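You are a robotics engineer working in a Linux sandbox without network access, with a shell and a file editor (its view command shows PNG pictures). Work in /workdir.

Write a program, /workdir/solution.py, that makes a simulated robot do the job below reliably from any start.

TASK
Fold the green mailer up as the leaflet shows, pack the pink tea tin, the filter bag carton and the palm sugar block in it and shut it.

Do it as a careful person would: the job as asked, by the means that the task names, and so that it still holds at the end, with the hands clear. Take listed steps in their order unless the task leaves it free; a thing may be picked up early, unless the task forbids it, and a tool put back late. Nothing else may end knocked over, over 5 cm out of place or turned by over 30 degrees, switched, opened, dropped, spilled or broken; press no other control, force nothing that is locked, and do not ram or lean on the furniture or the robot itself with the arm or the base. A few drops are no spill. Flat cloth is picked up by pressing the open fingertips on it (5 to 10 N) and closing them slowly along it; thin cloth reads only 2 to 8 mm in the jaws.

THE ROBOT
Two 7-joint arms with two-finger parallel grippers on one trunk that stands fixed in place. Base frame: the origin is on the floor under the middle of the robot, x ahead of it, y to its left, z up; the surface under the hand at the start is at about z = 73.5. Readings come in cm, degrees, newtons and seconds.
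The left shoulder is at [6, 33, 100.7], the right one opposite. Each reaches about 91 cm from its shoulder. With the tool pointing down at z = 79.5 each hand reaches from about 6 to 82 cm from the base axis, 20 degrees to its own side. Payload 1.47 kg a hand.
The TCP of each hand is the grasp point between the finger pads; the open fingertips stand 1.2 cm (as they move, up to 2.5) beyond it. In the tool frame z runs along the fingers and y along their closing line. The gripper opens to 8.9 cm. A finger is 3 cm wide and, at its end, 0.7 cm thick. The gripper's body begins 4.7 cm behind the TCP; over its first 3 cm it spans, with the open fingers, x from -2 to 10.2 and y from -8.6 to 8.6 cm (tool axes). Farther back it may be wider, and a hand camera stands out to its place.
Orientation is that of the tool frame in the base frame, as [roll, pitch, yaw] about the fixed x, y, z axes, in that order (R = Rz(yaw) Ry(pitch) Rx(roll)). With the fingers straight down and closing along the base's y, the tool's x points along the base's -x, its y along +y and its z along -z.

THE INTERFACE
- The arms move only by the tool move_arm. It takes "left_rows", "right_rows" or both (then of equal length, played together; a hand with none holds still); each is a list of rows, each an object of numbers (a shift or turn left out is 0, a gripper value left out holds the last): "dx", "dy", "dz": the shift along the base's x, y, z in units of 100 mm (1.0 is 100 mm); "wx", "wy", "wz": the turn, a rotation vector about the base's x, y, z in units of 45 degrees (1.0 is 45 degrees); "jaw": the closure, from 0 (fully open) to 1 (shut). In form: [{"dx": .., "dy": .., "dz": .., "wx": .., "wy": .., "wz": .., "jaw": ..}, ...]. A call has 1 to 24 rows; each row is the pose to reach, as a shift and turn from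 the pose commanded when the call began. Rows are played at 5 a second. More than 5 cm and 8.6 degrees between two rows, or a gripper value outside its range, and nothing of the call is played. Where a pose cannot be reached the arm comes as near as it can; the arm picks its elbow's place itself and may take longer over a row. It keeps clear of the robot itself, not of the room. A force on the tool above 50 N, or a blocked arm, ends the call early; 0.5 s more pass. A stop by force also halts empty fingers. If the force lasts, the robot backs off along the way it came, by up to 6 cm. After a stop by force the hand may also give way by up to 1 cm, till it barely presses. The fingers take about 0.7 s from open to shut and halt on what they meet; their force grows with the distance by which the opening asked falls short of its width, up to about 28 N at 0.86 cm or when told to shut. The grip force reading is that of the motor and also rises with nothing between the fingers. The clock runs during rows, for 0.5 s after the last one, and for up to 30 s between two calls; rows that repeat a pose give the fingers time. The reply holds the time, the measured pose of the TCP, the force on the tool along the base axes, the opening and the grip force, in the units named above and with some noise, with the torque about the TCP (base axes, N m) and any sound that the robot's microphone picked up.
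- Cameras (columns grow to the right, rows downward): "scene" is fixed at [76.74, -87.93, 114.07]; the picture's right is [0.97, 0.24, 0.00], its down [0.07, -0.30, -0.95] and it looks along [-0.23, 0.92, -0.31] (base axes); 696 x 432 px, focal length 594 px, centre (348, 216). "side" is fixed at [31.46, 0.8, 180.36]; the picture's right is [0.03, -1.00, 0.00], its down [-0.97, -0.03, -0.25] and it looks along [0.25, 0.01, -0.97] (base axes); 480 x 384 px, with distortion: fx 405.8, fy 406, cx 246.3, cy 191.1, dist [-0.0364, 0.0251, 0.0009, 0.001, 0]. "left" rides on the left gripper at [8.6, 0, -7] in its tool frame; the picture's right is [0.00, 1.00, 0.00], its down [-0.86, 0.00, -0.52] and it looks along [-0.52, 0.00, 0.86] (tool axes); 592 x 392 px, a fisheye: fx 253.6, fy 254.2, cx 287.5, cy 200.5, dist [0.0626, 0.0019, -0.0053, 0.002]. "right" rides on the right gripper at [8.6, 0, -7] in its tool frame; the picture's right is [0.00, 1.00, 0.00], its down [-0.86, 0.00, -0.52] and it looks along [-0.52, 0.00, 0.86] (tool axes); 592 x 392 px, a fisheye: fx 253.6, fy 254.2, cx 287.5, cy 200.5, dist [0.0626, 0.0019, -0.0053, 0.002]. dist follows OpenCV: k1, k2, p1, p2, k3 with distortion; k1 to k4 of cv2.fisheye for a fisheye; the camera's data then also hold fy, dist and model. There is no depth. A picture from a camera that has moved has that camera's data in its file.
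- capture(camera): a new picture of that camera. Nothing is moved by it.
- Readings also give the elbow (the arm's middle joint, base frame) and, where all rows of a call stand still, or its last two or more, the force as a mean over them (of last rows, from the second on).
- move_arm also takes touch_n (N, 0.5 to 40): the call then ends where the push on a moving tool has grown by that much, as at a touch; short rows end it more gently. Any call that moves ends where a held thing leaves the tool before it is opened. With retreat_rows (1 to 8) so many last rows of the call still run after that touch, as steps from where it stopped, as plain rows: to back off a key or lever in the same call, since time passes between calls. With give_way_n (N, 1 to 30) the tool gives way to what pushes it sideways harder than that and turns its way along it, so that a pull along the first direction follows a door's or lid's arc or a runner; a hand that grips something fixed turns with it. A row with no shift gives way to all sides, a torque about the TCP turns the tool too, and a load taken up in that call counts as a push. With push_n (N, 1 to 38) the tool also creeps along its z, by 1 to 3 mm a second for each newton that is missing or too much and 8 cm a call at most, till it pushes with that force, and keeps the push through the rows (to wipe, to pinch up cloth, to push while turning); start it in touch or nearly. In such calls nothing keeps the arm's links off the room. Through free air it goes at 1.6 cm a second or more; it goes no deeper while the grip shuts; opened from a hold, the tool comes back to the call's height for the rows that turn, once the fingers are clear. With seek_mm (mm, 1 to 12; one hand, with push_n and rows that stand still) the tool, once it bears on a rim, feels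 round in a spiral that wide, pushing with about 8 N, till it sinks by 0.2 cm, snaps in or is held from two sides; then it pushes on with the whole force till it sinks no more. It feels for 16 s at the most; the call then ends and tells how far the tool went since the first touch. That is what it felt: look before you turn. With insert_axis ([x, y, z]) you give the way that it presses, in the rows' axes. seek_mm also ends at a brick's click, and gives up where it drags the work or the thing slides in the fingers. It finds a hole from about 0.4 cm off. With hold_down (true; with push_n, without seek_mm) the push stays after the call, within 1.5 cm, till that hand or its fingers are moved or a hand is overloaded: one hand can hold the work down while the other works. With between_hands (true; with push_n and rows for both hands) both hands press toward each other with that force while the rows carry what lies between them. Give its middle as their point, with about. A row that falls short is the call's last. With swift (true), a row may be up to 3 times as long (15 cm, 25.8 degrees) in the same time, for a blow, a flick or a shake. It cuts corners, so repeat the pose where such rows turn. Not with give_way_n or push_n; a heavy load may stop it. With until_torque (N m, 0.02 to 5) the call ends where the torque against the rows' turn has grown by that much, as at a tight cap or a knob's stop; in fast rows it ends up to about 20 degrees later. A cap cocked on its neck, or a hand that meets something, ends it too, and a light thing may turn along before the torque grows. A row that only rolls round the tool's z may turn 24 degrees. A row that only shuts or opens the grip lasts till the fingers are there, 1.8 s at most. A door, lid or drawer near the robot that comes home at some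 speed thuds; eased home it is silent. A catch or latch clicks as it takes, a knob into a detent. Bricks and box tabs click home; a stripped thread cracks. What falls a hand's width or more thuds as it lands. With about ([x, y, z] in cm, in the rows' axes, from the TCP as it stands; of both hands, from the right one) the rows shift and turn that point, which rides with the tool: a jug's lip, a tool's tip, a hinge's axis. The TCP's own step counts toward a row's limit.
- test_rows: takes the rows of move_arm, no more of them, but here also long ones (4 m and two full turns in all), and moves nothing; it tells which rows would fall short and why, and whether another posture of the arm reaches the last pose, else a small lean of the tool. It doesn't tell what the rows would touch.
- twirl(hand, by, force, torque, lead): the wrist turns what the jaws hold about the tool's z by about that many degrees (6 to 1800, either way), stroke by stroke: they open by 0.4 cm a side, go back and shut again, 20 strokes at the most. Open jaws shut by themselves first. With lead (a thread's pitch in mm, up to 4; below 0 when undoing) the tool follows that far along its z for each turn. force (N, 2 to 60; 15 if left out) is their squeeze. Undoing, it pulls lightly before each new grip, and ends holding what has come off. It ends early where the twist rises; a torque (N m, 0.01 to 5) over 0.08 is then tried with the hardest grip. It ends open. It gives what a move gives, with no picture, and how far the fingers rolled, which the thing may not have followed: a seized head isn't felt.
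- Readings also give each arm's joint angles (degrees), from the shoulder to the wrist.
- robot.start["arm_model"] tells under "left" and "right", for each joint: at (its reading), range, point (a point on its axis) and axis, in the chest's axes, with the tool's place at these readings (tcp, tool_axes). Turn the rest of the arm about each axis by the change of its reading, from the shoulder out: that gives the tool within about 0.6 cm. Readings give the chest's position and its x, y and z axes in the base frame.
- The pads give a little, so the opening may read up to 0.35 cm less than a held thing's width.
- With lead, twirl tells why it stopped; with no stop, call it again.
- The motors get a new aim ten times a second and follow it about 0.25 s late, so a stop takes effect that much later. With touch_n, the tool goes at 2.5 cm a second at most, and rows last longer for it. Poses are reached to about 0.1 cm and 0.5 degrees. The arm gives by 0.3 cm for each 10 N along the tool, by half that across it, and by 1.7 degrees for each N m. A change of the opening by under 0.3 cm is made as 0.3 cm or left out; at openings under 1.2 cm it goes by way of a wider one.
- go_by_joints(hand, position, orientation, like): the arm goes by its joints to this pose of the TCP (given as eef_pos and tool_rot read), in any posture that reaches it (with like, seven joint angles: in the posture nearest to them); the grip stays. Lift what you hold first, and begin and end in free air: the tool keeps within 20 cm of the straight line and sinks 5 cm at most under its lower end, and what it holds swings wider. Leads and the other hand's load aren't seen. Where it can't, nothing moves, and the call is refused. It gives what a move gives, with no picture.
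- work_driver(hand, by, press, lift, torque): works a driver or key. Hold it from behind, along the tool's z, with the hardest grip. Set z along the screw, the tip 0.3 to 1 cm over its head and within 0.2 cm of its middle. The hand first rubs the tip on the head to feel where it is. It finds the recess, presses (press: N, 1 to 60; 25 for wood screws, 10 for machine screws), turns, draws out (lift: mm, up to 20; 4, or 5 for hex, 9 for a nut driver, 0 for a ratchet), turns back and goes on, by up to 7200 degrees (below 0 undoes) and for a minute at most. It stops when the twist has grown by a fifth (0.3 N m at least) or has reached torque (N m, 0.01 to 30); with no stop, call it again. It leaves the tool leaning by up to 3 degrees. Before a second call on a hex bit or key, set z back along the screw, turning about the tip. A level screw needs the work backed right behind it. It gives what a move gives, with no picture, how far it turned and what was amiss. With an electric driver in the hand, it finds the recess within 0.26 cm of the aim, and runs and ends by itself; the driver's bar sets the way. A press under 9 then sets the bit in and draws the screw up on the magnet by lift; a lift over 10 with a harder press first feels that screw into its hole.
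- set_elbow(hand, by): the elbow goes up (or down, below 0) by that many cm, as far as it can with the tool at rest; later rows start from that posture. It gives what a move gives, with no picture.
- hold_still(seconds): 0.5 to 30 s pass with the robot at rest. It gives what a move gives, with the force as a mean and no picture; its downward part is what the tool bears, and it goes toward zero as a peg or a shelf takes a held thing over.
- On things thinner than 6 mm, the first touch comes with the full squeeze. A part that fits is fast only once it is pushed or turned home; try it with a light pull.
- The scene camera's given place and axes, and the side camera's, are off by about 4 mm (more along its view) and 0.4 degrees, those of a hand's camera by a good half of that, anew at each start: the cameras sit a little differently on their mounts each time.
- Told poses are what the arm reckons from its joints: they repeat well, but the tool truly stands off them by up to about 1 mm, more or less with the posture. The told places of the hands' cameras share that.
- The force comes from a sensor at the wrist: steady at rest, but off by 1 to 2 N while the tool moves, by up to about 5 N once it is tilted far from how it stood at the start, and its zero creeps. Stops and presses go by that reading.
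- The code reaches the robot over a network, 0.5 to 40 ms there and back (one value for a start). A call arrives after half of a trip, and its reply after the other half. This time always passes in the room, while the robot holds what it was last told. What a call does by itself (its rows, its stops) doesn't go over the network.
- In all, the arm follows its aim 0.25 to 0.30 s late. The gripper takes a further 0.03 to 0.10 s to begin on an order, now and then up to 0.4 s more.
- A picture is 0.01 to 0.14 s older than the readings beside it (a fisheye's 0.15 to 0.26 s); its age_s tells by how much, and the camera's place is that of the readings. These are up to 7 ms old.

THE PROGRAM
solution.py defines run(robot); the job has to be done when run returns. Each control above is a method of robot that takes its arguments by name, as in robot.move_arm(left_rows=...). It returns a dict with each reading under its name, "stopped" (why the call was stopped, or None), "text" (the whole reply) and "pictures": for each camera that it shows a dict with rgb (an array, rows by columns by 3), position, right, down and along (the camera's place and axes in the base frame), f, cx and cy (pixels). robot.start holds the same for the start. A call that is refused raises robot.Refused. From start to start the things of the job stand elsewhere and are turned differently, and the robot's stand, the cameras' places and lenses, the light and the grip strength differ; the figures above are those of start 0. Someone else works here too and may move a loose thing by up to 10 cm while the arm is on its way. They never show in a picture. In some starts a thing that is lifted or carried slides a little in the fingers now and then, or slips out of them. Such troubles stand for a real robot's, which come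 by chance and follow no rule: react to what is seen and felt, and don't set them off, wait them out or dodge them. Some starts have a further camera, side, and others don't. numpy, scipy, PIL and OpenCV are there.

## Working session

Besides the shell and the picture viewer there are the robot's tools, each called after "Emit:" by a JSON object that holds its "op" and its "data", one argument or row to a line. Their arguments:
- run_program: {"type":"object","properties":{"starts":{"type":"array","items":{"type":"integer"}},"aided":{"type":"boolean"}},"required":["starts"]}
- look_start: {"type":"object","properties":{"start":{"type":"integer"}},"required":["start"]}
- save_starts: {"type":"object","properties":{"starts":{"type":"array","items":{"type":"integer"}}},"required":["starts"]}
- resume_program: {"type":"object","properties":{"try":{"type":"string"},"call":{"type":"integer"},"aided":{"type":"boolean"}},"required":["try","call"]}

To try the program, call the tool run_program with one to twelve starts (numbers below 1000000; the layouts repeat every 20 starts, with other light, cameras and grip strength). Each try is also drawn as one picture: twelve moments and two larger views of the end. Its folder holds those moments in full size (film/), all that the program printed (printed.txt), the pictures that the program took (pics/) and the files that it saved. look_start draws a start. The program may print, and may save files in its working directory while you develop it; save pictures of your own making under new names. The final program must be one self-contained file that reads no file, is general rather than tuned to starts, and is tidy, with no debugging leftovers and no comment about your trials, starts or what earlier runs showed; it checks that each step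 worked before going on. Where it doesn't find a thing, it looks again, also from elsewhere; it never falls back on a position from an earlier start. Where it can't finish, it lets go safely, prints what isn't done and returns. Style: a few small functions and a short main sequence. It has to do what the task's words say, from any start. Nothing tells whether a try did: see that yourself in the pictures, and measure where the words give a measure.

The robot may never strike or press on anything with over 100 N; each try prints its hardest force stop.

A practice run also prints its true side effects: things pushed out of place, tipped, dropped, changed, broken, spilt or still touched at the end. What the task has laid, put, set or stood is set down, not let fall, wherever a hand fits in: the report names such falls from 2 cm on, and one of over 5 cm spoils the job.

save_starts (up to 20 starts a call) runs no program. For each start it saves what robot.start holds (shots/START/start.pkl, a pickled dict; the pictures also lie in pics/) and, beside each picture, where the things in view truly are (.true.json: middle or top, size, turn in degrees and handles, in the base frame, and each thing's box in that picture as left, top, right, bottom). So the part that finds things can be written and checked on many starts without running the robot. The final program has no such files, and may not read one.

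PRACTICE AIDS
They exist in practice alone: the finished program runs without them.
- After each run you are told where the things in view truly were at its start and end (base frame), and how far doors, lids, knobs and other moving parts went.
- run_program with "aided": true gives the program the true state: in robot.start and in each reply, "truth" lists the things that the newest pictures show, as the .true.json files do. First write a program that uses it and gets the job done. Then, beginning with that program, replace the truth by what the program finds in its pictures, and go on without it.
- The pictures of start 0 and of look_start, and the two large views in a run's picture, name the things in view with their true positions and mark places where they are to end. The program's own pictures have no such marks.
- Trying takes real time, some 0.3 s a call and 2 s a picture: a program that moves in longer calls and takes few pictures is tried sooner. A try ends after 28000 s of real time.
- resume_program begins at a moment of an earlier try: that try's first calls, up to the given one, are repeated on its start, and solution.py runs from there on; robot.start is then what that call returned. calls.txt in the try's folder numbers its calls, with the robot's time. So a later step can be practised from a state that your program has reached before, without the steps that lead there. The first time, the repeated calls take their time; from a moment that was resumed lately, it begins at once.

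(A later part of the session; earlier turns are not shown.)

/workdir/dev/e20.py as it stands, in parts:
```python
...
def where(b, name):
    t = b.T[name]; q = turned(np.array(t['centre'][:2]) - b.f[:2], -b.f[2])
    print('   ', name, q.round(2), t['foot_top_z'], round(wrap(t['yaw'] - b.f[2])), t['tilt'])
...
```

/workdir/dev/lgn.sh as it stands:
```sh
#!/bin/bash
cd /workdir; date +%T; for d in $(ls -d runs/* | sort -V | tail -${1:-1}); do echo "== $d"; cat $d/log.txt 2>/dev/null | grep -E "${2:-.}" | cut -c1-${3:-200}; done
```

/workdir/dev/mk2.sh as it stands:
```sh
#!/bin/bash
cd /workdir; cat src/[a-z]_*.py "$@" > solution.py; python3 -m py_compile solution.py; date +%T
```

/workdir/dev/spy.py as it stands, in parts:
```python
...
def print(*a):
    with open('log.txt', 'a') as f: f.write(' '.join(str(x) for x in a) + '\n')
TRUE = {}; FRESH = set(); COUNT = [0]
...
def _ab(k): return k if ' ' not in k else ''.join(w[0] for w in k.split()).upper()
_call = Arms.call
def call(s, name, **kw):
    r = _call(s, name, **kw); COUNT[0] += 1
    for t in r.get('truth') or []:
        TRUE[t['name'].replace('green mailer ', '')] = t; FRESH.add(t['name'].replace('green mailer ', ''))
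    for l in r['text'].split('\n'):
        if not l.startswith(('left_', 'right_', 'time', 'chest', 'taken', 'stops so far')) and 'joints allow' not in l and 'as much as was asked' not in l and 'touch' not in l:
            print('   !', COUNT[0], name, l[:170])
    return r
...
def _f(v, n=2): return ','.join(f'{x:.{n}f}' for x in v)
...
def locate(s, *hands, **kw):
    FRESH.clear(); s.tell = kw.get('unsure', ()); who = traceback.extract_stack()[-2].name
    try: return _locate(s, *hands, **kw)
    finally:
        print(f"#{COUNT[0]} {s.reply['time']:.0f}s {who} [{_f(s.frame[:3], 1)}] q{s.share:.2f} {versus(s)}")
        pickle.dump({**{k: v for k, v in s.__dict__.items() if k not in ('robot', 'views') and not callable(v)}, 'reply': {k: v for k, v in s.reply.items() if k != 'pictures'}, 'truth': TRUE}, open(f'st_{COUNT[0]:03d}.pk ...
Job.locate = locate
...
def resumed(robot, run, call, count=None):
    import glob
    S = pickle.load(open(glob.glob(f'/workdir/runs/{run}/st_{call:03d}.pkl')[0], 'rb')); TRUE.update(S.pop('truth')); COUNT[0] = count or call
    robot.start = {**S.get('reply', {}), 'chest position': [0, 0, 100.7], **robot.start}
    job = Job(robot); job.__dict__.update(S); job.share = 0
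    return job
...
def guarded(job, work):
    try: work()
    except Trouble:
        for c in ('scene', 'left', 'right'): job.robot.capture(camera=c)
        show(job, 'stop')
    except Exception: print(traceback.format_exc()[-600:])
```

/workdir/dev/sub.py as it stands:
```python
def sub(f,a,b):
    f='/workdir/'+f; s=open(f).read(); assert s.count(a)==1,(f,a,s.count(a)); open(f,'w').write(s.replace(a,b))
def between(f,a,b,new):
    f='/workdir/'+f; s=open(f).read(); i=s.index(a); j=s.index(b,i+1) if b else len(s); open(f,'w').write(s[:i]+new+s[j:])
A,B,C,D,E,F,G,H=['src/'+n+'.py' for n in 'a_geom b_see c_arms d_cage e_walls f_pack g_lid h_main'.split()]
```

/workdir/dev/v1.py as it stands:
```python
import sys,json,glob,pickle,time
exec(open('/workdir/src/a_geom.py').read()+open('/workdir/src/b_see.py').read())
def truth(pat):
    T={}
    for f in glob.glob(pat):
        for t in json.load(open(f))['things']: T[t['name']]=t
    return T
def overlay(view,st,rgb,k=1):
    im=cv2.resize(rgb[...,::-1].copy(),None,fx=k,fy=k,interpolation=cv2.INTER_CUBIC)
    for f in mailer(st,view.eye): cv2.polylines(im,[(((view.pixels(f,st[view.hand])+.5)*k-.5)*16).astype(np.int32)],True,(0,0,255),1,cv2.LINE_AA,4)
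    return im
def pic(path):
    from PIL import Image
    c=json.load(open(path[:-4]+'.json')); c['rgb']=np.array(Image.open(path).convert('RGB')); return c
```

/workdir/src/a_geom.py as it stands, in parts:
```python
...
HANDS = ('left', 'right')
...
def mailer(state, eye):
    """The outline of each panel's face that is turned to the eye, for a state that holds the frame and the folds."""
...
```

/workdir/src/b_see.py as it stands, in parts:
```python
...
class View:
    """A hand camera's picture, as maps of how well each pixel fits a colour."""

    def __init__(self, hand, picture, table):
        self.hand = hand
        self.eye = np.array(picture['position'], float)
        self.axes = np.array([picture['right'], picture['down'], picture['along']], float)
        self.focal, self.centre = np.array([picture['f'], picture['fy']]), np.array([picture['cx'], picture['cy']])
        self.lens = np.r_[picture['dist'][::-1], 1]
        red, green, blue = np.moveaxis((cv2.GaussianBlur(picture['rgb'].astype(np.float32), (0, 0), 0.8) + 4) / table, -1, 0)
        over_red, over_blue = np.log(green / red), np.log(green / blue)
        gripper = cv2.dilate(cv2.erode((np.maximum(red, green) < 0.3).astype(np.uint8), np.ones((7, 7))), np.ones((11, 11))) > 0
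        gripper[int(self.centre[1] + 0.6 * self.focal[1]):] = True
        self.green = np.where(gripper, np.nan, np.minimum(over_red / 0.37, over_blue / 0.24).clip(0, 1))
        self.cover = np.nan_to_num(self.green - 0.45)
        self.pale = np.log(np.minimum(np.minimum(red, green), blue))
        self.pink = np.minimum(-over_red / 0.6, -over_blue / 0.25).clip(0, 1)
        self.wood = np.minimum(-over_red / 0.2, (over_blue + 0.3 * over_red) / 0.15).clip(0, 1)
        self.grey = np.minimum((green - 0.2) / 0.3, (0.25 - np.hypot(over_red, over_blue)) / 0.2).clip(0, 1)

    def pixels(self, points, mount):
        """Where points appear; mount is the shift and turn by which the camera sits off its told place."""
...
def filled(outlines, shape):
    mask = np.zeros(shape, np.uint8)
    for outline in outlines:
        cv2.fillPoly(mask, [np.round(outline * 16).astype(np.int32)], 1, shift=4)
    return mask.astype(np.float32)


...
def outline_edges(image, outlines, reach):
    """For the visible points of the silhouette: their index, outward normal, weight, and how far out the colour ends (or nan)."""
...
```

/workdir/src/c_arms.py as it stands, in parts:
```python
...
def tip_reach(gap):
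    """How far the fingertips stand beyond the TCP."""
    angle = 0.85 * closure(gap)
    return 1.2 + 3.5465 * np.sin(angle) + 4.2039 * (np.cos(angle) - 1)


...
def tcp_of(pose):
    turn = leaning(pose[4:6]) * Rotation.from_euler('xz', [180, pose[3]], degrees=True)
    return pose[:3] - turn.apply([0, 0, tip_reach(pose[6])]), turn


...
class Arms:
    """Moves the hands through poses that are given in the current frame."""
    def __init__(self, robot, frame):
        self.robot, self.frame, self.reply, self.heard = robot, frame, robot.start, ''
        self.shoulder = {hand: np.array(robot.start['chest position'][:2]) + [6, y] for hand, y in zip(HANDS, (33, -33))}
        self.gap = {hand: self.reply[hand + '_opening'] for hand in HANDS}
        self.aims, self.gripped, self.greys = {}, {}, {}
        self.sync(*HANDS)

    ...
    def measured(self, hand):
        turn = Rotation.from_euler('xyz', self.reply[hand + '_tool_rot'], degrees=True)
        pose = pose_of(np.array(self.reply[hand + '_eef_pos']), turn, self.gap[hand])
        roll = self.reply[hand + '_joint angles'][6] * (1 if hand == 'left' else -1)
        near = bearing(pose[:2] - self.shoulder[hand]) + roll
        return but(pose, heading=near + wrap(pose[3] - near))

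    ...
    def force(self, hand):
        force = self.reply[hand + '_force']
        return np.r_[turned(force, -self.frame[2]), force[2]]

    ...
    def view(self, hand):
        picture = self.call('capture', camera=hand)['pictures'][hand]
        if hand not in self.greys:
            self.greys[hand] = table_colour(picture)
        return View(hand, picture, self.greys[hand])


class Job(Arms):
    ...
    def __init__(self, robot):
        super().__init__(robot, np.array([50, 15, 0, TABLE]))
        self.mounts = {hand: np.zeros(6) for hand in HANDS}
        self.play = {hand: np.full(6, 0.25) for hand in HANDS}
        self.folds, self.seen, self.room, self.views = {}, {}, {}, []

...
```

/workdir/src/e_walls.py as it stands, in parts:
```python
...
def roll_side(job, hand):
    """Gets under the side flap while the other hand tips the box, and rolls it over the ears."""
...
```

View /tmp/m.png

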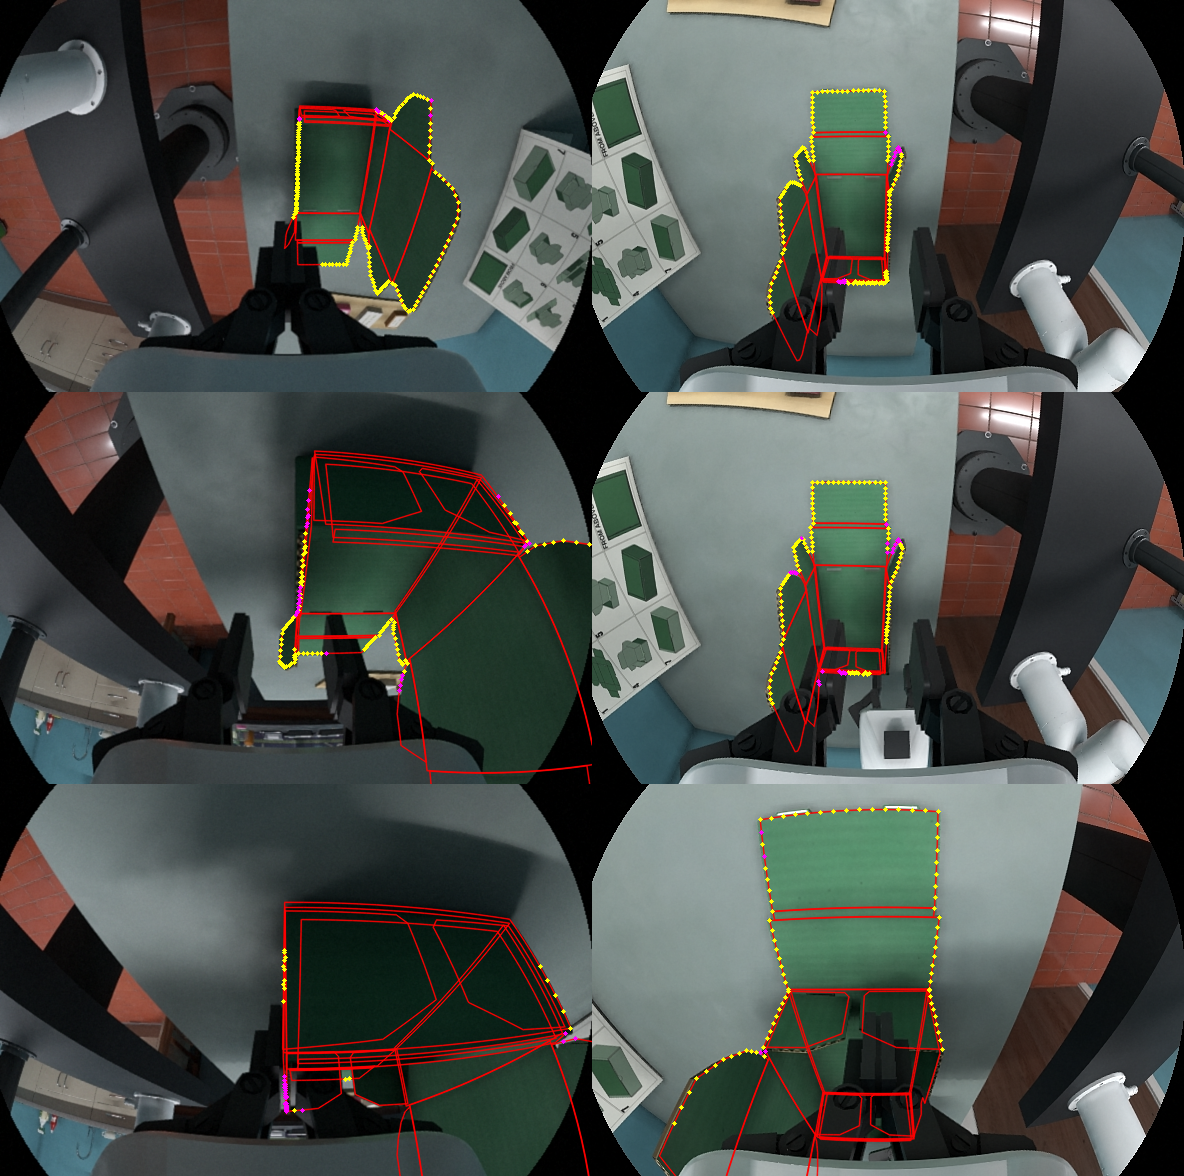

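```bash
cd /workdir && python3 - <<'E'
exec(open('/workdir/dev/sub.py').read())
between(B,"        gripper = cv2.dilate(","        self.cover","""        rows, columns = (np.indices(red.shape) - self.centre[::-1, None, None]) / self.focal[0]
        hidden = (rows > 0.6) | (np.hypot(rows, columns) > 1.12)
        hidden |= filled([cv2.convexHull(self.pixels(finger, np.zeros(6)).astype(np.float32)) for finger in fingers], red.shape) > 0
        self.green = np.where(hidden, np.nan, np.minimum(over_red / 0.37, over_blue / 0.24).clip(0, 1))
""")
sub(B,"def __init__(self, hand, picture, table):","def __init__(self, hand, picture, table, fingers):")
sub(C,"        return View(hand, picture, self.greys[hand])","""        (tcp, turn), gap = tcp_of(self.measured(hand)), self.reply[hand + '_opening']
        finger = np.array([(x, gap / 2 + y, tip_reach(gap) + z) for x in (-1.8, 1.8) for y, z in ((-0.2, 0.2), (0.9, 0.2), (-0.7, -6), (4.5, -6))])
        return View(hand, picture, self.greys[hand], [tcp + turn.apply(finger * [1, side, 1]) for side in (-1, 1)])""")
# dev: keep views in the state files
sub('dev/spy.py',"if k not in ('robot', 'views') and not callable(v)}, ","if k not in ('robot', 'views') and not callable(v)}, 'shots': [v.args for v in s.views], ")
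sub('dev/spy.py',"_call = Arms.call","""_vinit = View.__init__
def _vi(s, *a): _vinit(s, *a); s.args = a
View.__init__ = _vi
_call = Arms.call""")
sub('dev/spy.py',"TRUE.update(S.pop('truth'));","TRUE.update(S.pop('truth')); S.pop('shots', 0);")
E
cat > dev/ov.py <<'E'
"""python3 dev/ov.py RUN CALL [RUN CALL ..] : overlay the saved state of a locate on its pictures -> /tmp/m.png"""
exec(open('/workdir/dev/v1.py').read())
import os
def load(run,c):
    S=pickle.load(open(glob.glob(f'/workdir/runs/{run}/st_{int(c):03d}.pkl')[0],'rb')); S['views']=[View(*a) for a in S['shots']]; return S
def drawn(S,st):
    row=[]
    for v,a in zip(S['views'],S['shots']):
        im=overlay(v,st,a[1]['rgb']); im[np.isnan(v.green)]//=2; im[np.isnan(v.green),0]+=60
        dr=[v.pixels(f,st[v.hand]) for f in mailer(st,v.eye)]
        idx,n,w,off=outline_edges(v.green,dr,3)
        for p,o in zip(np.vstack(dr)[idx],off): cv2.circle(im,tuple(int(round(x)) for x in p),2,(0,255,255) if abs(o)<2.5 else (255,0,255),-1)
        row.append(im)
    return np.hstack(row+[np.zeros_like(row[0])]*(2-len(row)))
if __name__=='__main__':
    a=sys.argv[1:]; out=[]
    for d,c in zip(a[::2],a[1::2]): S=load(d,c); out.append(drawn(S,S['seen']))
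    cv2.imwrite('/tmp/m.png',np.vstack(out))
E
cat > dev/f3.py <<'E'
def run(robot):
    job = resumed(robot, '056_start17', 187, 185); job.gripped = {}
    job.locate(*HANDS)
    _go = job.go
    def go(h, *P, **k):
        for i, p in enumerate(P):
            r = _go(h, p, **k); F = job.force(h); job.call('capture', camera=h)
            print('  ', COUNT[0], _f(np.array(p)[[0, 2, 6]], 1), 'F', _f(F, 1), 'open', job.reply[h + '_opening'], *[TRUE[f'right {n}']['now'] for n in ('outer wall', 'wall top', 'inner wall', 'front ear', 'back ear')], 'hold', _f(job.force('left'), 1))
        return r
    job.go = go
    guarded(job, lambda: roll_side(job, 'right'))
E
dev/mk2.sh dev/spy.py dev/f3.py
```

```text
17:41:06
```

Emit:
{"op": "resume_program", "data": {
  "try": "056_start17",
  "call": 183,
  "aided": true
}}

```text
start 17: the program ran to its end; ended at 376 s after 68 calls; force stops 0; side effects: mailer front is still touched; picture: runs/057_start17/film.png
truly, at the start (base frame, cm): green mailer middle [57.2, 8.1, 73.6], turned -132.0 degrees; pink tea tin middle [52.8, -23.8, 75.4], turned -101.0 degrees; green mailer inside top [57.5, 7.8, 73.8], turned -132.0 degrees; filter bag carton middle [61.5, -26.1, 75.3], turned -110.0 degrees; palm sugar block middle [70.2, -28.5, 75.3], turned -102.0 degrees; green mailer front wall middle [50.5, 14.1, 73.6], turned to 0.0 degrees (shut 90.0, open 0.0); green mailer right front ear middle [42.8, 5.5, 73.6], turned to -0.0 degrees (shut 90.0, open 0.0); green mailer right outer wall middle [48.8, -1.2, 73.6], turned to -0.0 degrees (shut 90.0, open 0.0); green mailer right wall top middle [46.5, -3.8, 73.6], turned to 0.0 degrees (shut 90.0, open 0.0); green mailer left front ear middle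 [58.4, 22.7, 73.6], turned to -0.0 degrees (shut 90.0, open 0.0); green mailer right inner wall middle [44.2, -6.3, 73.6], turned to 0.0 degrees (shut 90.0, open 0.0); green mailer left outer wall middle [65.6, 17.4, 73.6], turned to -0.0 degrees (shut 90.0, open 0.0); green mailer back wall middle [63.9, 2.0, 73.6], turned to -0.0 degrees (shut 90.0, open 0.0); green mailer right back ear middle [56.0, -6.5, 73.6], turned to 0.0 degrees (shut 90.0, open 0.0); green mailer left wall top middle [67.9, 19.9, 73.6], turned to 0.0 degrees (shut 90.0, open 0.0); green mailer left back ear middle [71.6, 10.7, 73.6], turned to 0.0 degrees (shut 90.0, open 0.0)
truly, at the end (base frame, cm): green mailer middle [48.6, 15.0, 73.7], turned -92.0 degrees; pink tea tin middle [52.8, -23.8, 75.4], turned -101.0 degrees; green mailer inside top [49.0, 15.0, 73.8], turned -92.0 degrees; filter bag carton middle [61.5, -26.1, 75.3], turned -110.0 degrees; palm sugar block middle [70.2, -28.5, 75.3], turned -102.0 degrees; green mailer front wall middle [42.7, 15.2, 76.8], turned to 90.0 degrees (shut 90.0, open 0.0); green mailer right inner wall middle [48.2, 4.4, 81.0], turned to 36.3 degrees (shut 90.0, open 0.0); green mailer left wall top middle [48.9, 24.0, 80.0], turned to 89.7 degrees (shut 90.0, open 0.0); green mailer left inner wall middle [48.9, 23.6, 76.9], turned to 89.7 degrees (shut 90.0, open 0.0); green mailer left outer wall middle [48.9, 24.3, 76.8], turned to 89.6 degrees (shut 90.0, open 0.0); green mailer right wall top middle [48.1, 1.8, 78.9], turned to 57.5 degrees (shut 90.0, open 0.0); green mailer right front ear middle [44.9, 6.0, 76.7], turned to 86.8 degrees (shut 90.0, open 0.0); green mailer left back ear middle [52.3, 23.8, 76.8], turned to 89.5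 degrees (shut 90.0, open 0.0); green mailer right outer wall middle [48.1, 3.6, 76.1], turned to 50.8 degrees (shut 90.0, open 0.0); green mailer right lid wing middle [54.6, 4.2, 85.8], turned to -1.4 degrees (shut 90.0, open 0.0); green mailer right back ear middle [51.6, 5.8, 76.8], turned to 89.6 degrees (shut 90.0, open 0.0)
truly, parts that move: green mailer front wall turns from 90 (shut) to 0 (open) degrees: 0 at the start, 0 to 90.2 on the way, 90 at the end; green mailer right front ear turns from 90 (shut) to 0 (open) degrees: -0 at the start, -21.1 to 146.1 on the way, 86.8 at the end; green mailer right outer wall turns from 90 (shut) to 0 (open) degrees: -0 at the start, -0 to 90.4 on the way, 50.8 at the end; green mailer right wall top turns from 90 (shut) to 0 (open) degrees: 0 at the start, 0 to 99.6 on the way, 57.5 at the end; green mailer left front ear turns from 90 (shut) to 0 (open) degrees: -0 at the start, -20.6 to 149.7 on the way, 89.5 at the end; green mailer right inner wall turns from 90 (shut) to 0 (open) degrees: 0 at the start, 0 to 63.9 on the way, 36.3 at the end; green mailer left outer wall turns from 90 (shut) to 0 (open) degrees: -0 at the start, -0 to 90.4 on the way, 89.6 at the end; green mailer back wall turns from 90 (shut) to 0 (open) degrees: -0 at the start, -0 to 153.3 on the way, 88.1 at the end
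```

```bash
cd /workdir && dev/lgn.sh 1; python3 dev/ov.py 057_start17 187
```

```text
17:45:38
== runs/057_start17
#187 336s run [48.6,14.9,-92.2] q0.89 err[-0.05,-0.02 -0.2] LT=81/89.7 LI=99/89.7 RFE=90/84.3
   190 21.7,1.4,0.0 F 1.5,0.4,-0.4 open 0.0 1.1 0.4 0.2 84.3 93.1 hold -1.3,-0.7,0.8
   193 19.9,4.8,0.0 F 1.5,0.3,-0.3 open 0.0 25.4 10.5 9.6 84.3 93.1 hold -2.5,-0.7,0.6
   195 18.2,7.0,0.0 F 1.8,0.5,-0.5 open 0.0 40.0 9.0 8.3 85.6 93.1 hold -1.7,-1.0,0.0
   197 15.8,9.0,1.5 F 0.7,0.3,-0.8 open 1.22 59.7 7.1 6.4 87.4 93.1 hold -0.9,-0.9,-0.4
   199 13.5,10.0,3.5 F 0.6,0.3,-0.6 open 3.17 78.3 6.1 5.4 88.7 93.1 hold -1.0,-1.2,-0.3
   201 12.0,9.8,4.5 F 1.5,-0.1,0.0 open 4.1 90.3 5.1 4.5 89.8 93.1 hold -0.9,-1.0,0.0
   203 10.2,9.5,5.0 F 2.8,0.2,-0.1 open 4.61 90.4 20.3 12.9 90.1 93.0 hold -3.6,-0.7,-0.3
   205 8.5,8.3,5.0 F 2.6,1.1,1.1 open 4.72 90.4 43.4 10.8 90.1 93.0 hold -3.4,-1.8,0.2
   207 8.0,7.0,5.0 F 1.2,1.1,2.7 open 4.75 90.4 70.8 10.7 90.0 93.0 hold -3.1,-2.5,0.8
   209 7.8,6.0,5.0 F 1.5,0.6,2.6 open 4.79 90.4 92.1 9.7 90.0 93.0 hold -2.0,-1.0,-1.8
   211 7.5,4.8,4.8 F 0.0,2.3,4.9 open 4.75 90.4 99.6 14.8 90.1 92.7 hold -1.1,-0.9,-1.5
   213 7.5,3.2,4.4 F 3.1,1.2,7.5 open 4.39 90.4 99.4 53.1 90.0 91.9 hold -1.5,-2.4,0.0
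   215 7.5,1.8,4.4 F 2.1,-0.6,10.7 open 4.68 90.2 99.1 60.1 89.7 90.6 hold -1.5,-2.1,-0.5
   217 7.8,1.8,3.5 F -2.0,3.0,7.9 open 4.64 90.0 99.0 60.5 89.6 89.7 hold -0.7,-2.4,-0.1
   219 8.1,1.8,3.0 F -3.2,3.2,6.2 open 4.61 89.7 98.8 61.1 89.5 89.5 hold 1.3,-2.5,-0.3
   221 8.3,1.8,2.6 F -4.5,2.5,5.9 open 4.61 89.4 98.6 61.9 89.5 89.5 hold 1.9,-2.4,-0.3
   223 8.5,1.8,2.2 F -5.3,2.3,5.4 open 4.57 89.1 98.2 62.7 89.5 89.5 hold 3.4,-2.6,-0.1
   225 8.6,1.8,1.9 F -6.3,1.6,6.4 open 4.57 89.1 98.2 62.8 89.5 89.5 hold 2.9,-2.3,-0.1
   227 8.8,1.8,1.6 F -7.2,1.3,6.3 open 4.54 89.1 98.1 62.9 89.5 89.5 hold 4.0,-2.2,0.3
   229 8.9,1.8,1.3 F -8.4,2.1,6.4 open 4.46 89.1 98.0 63.1 89.5 89.5 hold 4.8,-1.9,0.0
   231 9.0,1.8,1.1 F -8.4,0.9,6.2 open 4.46 89.1 97.9 63.3 89.5 89.5 hold 5.7,-1.5,-1.2
   233 9.0,1.8,0.0 F -8.0,0.6,7.7 open 4.46 89.1 97.7 63.4 89.5 89.5 hold 5.7,-1.8,-0.5
   235 9.0,1.8,0.0 F -7.9,0.2,8.1 open 4.46 89.1 97.6 63.6 89.5 89.5 hold 5.9,-1.5,-1.1
   237 9.0,1.8,3.0 F -8.6,-0.2,12.9 open 4.18 89.1 97.5 63.8 89.5 89.5 hold 3.8,-0.9,-1.4
   239 9.0,1.8,3.0 F -8.6,-0.1,13.1 open 4.18 89.1 97.4 63.9 89.5 89.5 hold 4.1,-0.6,-1.3
   ! 240 move_arm stopped in row 2 (right hand): the held thing left the tool; the commanded pose is now the measured one
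   242 9.0,9.5,3.0 F 1.0,0.2,-0.5 open 2.74 55.4 61.1 37.2 87.2 89.4 hold -0.3,-0.7,-0.3
   244 8.7,9.0,0.0 F 0.6,0.3,-0.7 open 0.0 53.1 62.1 37.6 87.0 89.4 hold -0.3,-0.4,-0.9
   246 8.7,7.9,0.0 F 0.8,0.4,0.3 open 0.0 51.4 70.2 41.4 86.9 89.4 hold -0.7,-0.9,0.4
   248 8.7,6.9,0.0 F 1.7,-2.4,7.0 open 0.0 50.8 74.0 43.5 86.8 89.5 hold -0.4,-0.0,-0.6
   250 9.0,10.0,0.0 F 0.4,0.3,-0.4 open 0.0 50.8 57.5 36.3 86.8 89.5 hold -0.4,-0.4,-0.8
   TROUBLE 250 the tabs of the right wall did not click home ['run', 'guarded', '<lambda>', 'roll_side']
#250 376s stop L[-4.27,-5.90,3.19] F[-0.4,-0.4,-0.8] R[9.06,-2.95,10.01] F[0.4,0.3,-0.4]
```

```bash
cd /workdir && for r in 033 036 037 038; do d=$(ls -d runs/${r}_*); echo == $d; grep -E "IW=" $d/log.txt | sed -E 's/\| box[^|]*\|//; s/(BW|FW|LFE|LBE|RFE|RBE|lid|LLW|RLW|TF)=[-0-9.]+ ?//g' | cut -c1-170 | tail -14; done; grep -n "def roll" -A22 dev/steps.py
```

```text
== runs/033_start16
#34 150s sweep: L[-12.02,-0.06,9.79] F[-1.3,0.9,-0.5]  LIW=5.5 LOW=90.4 LWT=6.9 
#35 151s sweep: L[-10.28,-0.04,9.51] F[-3.0,1.2,0.3]  LIW=13.2 LOW=90.4 LWT=23.1 
#36 152s sweep: L[-8.51,-0.06,8.38] F[-2.7,2.0,1.2]  LIW=12.2 LOW=90.4 LWT=47.3 
#37 154s sweep: L[-7.96,-0.06,6.96] F[-1.5,0.4,1.6]  LIW=10.9 LOW=90.4 LWT=77.3 
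#38 154s sweep: L[-7.68,0.05,6.04] F[-0.2,1.2,3.1]  LIW=13.0 LOW=90.4 LWT=89.4 
#39 157s sweep: L[-7.51,0.16,4.96] F[-1.6,2.9,4.8]  LIW=28.7 LOW=90.4 LWT=95.1 
#40 158s sweep: L[-7.61,0.09,3.34] F[-3.5,2.4,2.8]  LIW=52.9 LOW=90.4 LWT=97.9 
#42 159s pinch 3.28: L[-7.84,-0.03,3.20] F[-2.0,1.0,2.0]  LIW=50.5 LOW=90.3 LWT=98.2 
#43 160s pinch 2.39: L[-8.30,-0.00,3.18] F[-2.0,2.0,0.6]  LIW=60.7 LOW=90.3 LWT=98.5 
#44 161s pinch 2.24: L[-8.52,-0.10,3.23] F[0.0,2.3,1.1]  LIW=64.7 LOW=89.1 LWT=96.8 
#45 162s pinch 2.11: L[-8.70,-0.11,3.31] F[2.1,2.6,0.5]  LIW=71.1 LOW=89.1 LWT=92.1 
#46 163s pinch 2.04: L[-8.76,-0.09,3.32] F[2.5,1.6,1.1]  LIW=74.3 LOW=89.0 LWT=89.8 
#50 165s held: L[-8.90,-0.05,3.41] F[0.5,1.5,4.3] R[4.05,-5.92,3.01] F[-1.9,-1.8,0.3]  LIW=96.1 LOW=89.3 LWT=75.2 
#54 169s free: L[-9.00,-3.01,9.98] F[-0.7,0.5,-0.8] R[4.07,-5.91,3.04] F[-0.3,-0.3,0.1]  LIW=98.9 LOW=89.6 LWT=80.3 
== runs/036_start16
#20 206s tilted: L[-4.39,-5.85,3.67] F[1.2,1.1,-1.0] R[24.99,-0.04,1.25] F[0.2,0.3,-0.1]  LIW=98.9 LOW=89.6 LWT=80.4 
#21 208s under: R[21.71,-0.03,1.40] F[1.6,0.2,-0.1]  LIW=98.9 LOW=89.6 LWT=80.4 ROW=1.7
#22 209s down: L[-4.04,-5.88,3.01] F[-0.3,0.8,-0.1] R[21.13,-0.04,2.60] F[1.0,-0.1,-0.7]  LIW=98.9 LOW=89.6 LWT=80.4 RIW=7.8 ROW=15.9 RWT=8.6
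#30 216s sweep: R[7.89,0.01,7.17] F[1.3,1.0,2.8]  LIW=98.9 LOW=89.6 LWT=80.4 RIW=10.5 ROW=90.4 RWT=74.0
#31 217s sweep: R[7.73,0.01,6.15] F[0.7,0.4,2.8]  LIW=98.8 LOW=89.6 LWT=80.4 RIW=9.9 ROW=90.4 RWT=94.2
#32 218s sweep: R[7.32,0.14,5.24] F[0.2,1.5,5.8]  LIW=98.8 LOW=89.6 LWT=80.4 RIW=17.1 ROW=90.4 RWT=99.7
#33 220s sweep: R[7.42,-0.00,3.35] F[0.5,0.6,2.3]  LIW=98.8 LOW=89.6 LWT=80.4 RIW=47.0 ROW=90.4 RWT=98.9
#35 221s pinch 3.28: R[7.75,-0.02,3.19] F[-0.1,0.2,0.8]  LIW=98.8 LOW=89.6 LWT=80.4 RIW=49.6 ROW=90.2 RWT=98.9
#36 222s pinch 2.39: R[8.23,-0.04,3.17] F[-0.1,-0.8,0.2]  LIW=98.8 LOW=89.6 LWT=80.4 RIW=60.2 ROW=90.2 RWT=99.0
#37 223s pinch 2.20: R[8.44,-0.02,3.26] F[-2.7,-0.6,0.4]  LIW=98.8 LOW=89.6 LWT=80.4 RIW=66.5 ROW=89.1 RWT=95.4
#38 225s pinch 2.04: R[8.62,-0.07,3.35] F[-4.4,-0.2,1.1]  LIW=98.8 LOW=89.6 LWT=80.4 RIW=74.2 ROW=89.0 RWT=89.9
#39 225s pinch 2.04: R[8.62,-0.10,3.38] F[-5.1,-0.4,1.2]  LIW=98.8 LOW=89.6 LWT=80.4 RIW=75.0 ROW=89.0 RWT=89.4
#43 228s held: L[-3.86,-5.86,3.01] F[5.0,1.1,0.1] R[8.68,-0.09,3.37] F[-4.3,-0.6,1.5]  LIW=98.8 LOW=89.6 LWT=80.4 RIW=78.9 ROW=89.0 RWT=86.6
#47 230s free: L[-4.00,-5.85,3.00] F[0.8,0.8,0.0] R[8.93,-3.03,9.94] F[0.2,0.3,-0.2]  LIW=98.8 LOW=89.6 LWT=80.4 RIW=96.6 ROW=89.2 RWT=74.9
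== runs/037_start16
#1 220s start: L[-3.92,-5.92,3.00] F[-0.4,0.4,-0.4] R[7.51,-0.09,3.34] F[0.5,0.6,2.3]  RIW=46.8 ROW=90.4 RWT=98.9
#2 222s low: R[7.58,-0.05,1.61] F[-2.0,-0.9,-1.1]  RIW=50.9 ROW=88.9 RWT=98.1
#3 222s pinch 3.21: R[7.93,0.03,1.58] F[0.4,-0.3,0.0]  RIW=60.2 ROW=89.0 RWT=98.1
#4 223s pinch 2.60: R[8.30,-0.04,1.64] F[-0.3,-0.6,-1.5]  RIW=73.2 ROW=89.0 RWT=90.6
#5 224s pinch 1.96: R[8.60,0.00,1.67] F[-1.3,-0.6,-0.5]  RIW=92.8 ROW=89.1 RWT=77.2
#6 225s pinch 1.44: R[8.93,-0.07,1.67] F[-1.9,-0.4,0.0]  RIW=104.4 ROW=89.6 RWT=70.6
#7 231s pinch 0.97: R[9.05,-0.02,1.70] F[-0.2,-1.1,0.9]  RIW=110.4 ROW=90.0 RWT=69.7
#8 232s pinch 0.97: R[9.05,-0.02,1.70] F[-0.3,-1.1,1.0]  RIW=110.4 ROW=90.0 RWT=69.7
#9 233s pinch 0.97: R[9.05,-0.02,1.70] F[-0.2,-1.1,0.9]  RIW=110.3 ROW=90.0 RWT=69.7
#10 234s pinch 0.97: R[9.05,-0.02,1.70] F[-0.3,-1.1,0.8]  RIW=110.3 ROW=90.0 RWT=69.7
#11 235s pinch 0.97: R[9.05,-0.02,1.70] F[-0.3,-1.3,0.9]  RIW=110.3 ROW=90.0 RWT=69.7
#15 237s free: L[-3.89,-5.93,3.02] F[0.8,0.4,-0.1] R[9.11,-3.00,9.80] F[-0.2,0.0,-0.5]  RIW=103.8 ROW=89.7 RWT=75.4
== runs/038_start16
#1 237s start: L[-4.00,-5.84,3.01] F[0.8,0.3,0.0] R[8.98,-2.90,9.81] F[-0.2,0.0,-0.2]  RIW=103.8 ROW=89.7 RWT=75.4
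#3 240s press: R[8.49,-0.02,7.40] F[-1.1,-0.3,1.8]  RIW=98.7 ROW=89.6 RWT=80.5
#4 241s press: R[8.57,0.04,7.39] F[-2.2,0.1,1.8]  RIW=98.7 ROW=89.6 RWT=80.5
#5 242s press: R[8.57,0.01,7.38] F[-1.3,-0.1,2.2]  RIW=98.7 ROW=89.6 RWT=80.5
#6 244s press: R[8.54,-0.03,7.40] F[-1.1,-0.1,2.4]  RIW=98.7 ROW=89.6 RWT=80.5
#7 244s press: R[8.55,-0.03,7.35] F[-3.3,-0.8,4.7]  RIW=98.7 ROW=89.6 RWT=80.5
#8 245s press: R[8.55,-0.04,7.30] F[-2.3,-2.2,8.0]  RIW=98.7 ROW=89.6 RWT=80.5
#9 246s press: R[8.53,-0.03,7.27] F[-1.8,-2.9,9.8]  RIW=98.7 ROW=89.6 RWT=80.5
#13 247s free: L[-3.93,-5.86,3.01] F[0.7,0.5,-0.1] R[8.88,-2.98,9.91] F[-0.0,-0.1,0.0]  RIW=98.7 ROW=89.6 RWT=80.5
86:def roll(b, h, s):
87-    M = lambda *P: mirror(P, s); o = other(h); G = b.aim(o)
88-    b.move({h: [M(25.5, 0, 7, 90, 30, -10, 1), M(25, 0, 1.3, 90, 30, -10, 1)], o: [G, tilted(G, -s, 7.5)]}); b.snap('scene'); b.show('tilted')
89-    b.go(h, M(21.7, 0, 1.4, 90, 30, -10, 1), step=1.5); b.show('under', [h])
90-    b.move({h: [M(21.1, 0, 2.6, 90, 30, -10, 1)], o: [G]}, turn=3); b.show('down')
91-    for u, z, lu, lv, w in ((19.9, 4.8, 25, -15, 0), (18.2, 7, 20, -20, 0), (15.8, 9, 12, -25, 1.5), (13.5, 10, 5, -28, 3.5), (12, 9.8, 3, -28, 4.5), (10.2, 9.5, 0, -28, 5), (8.5, 8.3, 0, -28, 5), (8, 7, 0, -28, 5), (7.8, 6, 0, -28, 5), (7.5, 4.8, 0, -28, 4.8), (7.5, 3.2, 0, -28, 4.4)):
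92-        if not b.go(h, M(u, 0, z, 90, lu, lv, jaw_for(w)), step=1.5, **({'touch_n': 25} if z < 8 and u < 9 else {})): b.show('stop'); return
93-        if z < 8 and u < 9: b.show('sweep', [h])
94-    b.snap('scene')
95-    b.go(h, M(7.5, 0, 1.8, 90, 0, -28, jaw_for(4.4)), *[M(min(9.45 - (w - 0.25) / 2, 9), 0, 1.8, 90, 0, -28, jaw_for(w)) for w in (3.5, 3, 2.6, 2.2, 1.9, 1.6, 1.3, 1.1, 0, 0)], step=1); b.show('pinch %.2f' % b.last[h + '_opening'], [h])
96-    b.go(h, M(8.97, 0, 1.8, 90, 0, -28, jaw_for(3)), M(8.97, 0, 1.8, 90, 0, -28, jaw_for(3)), M(8.97, -1, 9.5, 90, 0, -28, jaw_for(3)), M(8.7, 0, 9, 90, 0, -28, 1), M(8.7, 0, 7.9, 90, 0, -28, 1))
97-    b.go(h, M(8.7, 0, 6.9, 90, 0, -28, 1), step=0.2); b.show('press', [h])
98-    b.go(h, M(9, -3, 10, 90, 0, -28, 1)); b.show('free')
99-def turn_u(P, a, centre):
100-    """The pose turned forward (top toward -v) by a about the line along u through centre (v, z)."""
101-    p, R = tcp_of(np.array(P, float)); Q = Rot.from_euler('x', a, degrees=True); c = np.r_[0, centre]
102-    return pose_of(Q.apply(p - c) + c, Q * R, P[6])
103-LID_HINGE, TUCK_HINGE = (6.0, 6.45), (6.0, 17.92)
104-def on_lid(P, lid): return turn_u(P, lid, LID_HINGE)
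105-def on_tuck(P, lid, tuck): return on_lid(turn_u(P, tuck, TUCK_HINGE), lid)
106-def crease_tuck(b, h, s):
107-    G = mirror([3, 6.15, 20.1, 0, 35, 0, 1], s); O = but(G, jaw=jaw_for(5)); up = lambda P, d: but(P, du=s * d * sd(35), dz=d * cd(35))
108-    b.go(h, up(O, 8), O, G, G); b.show('gripped %.2f' % b.last[h + '_opening'], [h])
```

```bash
cd /workdir; ls; ls src dev; wc -l src/*
```

```text
__pycache__
dev
dump.py
parts.py
pics
runs
shots
solution.py
src
start0
dev:
base.py
cam.py
e1.py
e10.py
e11.py
e12.py
e13.py
e14.py
e15.py
e16.py
e17.py
e18.py
e19.py
e2.py
e20.py
e3.py
e4.py
e5.py
e6.py
e7.py
e8.py
e9.py
f1.py
f2.py
f3.py
geo.py
grect.py
kin.py
lay.py
layouts.json
lg.sh
lgn.sh
lib.py
lib2.py
mk.sh
mk2.sh
mock.py
mont.py
ov.py
p1.py
rect.py
s1.py
s2.py
s3.py
spy.py
steps.py
steps_ok1.py
sub.py
v1.py
v2.py
v3.py

src:
a_geom.py
b_see.py
c_arms.py
d_cage.py
e_walls.py
f_pack.py
g_lid.py
   93 src/a_geom.py
  168 src/b_see.py
  248 src/c_arms.py
  113 src/d_cage.py
  222 src/e_walls.py
   81 src/f_pack.py
   71 src/g_lid.py
  996 total
```

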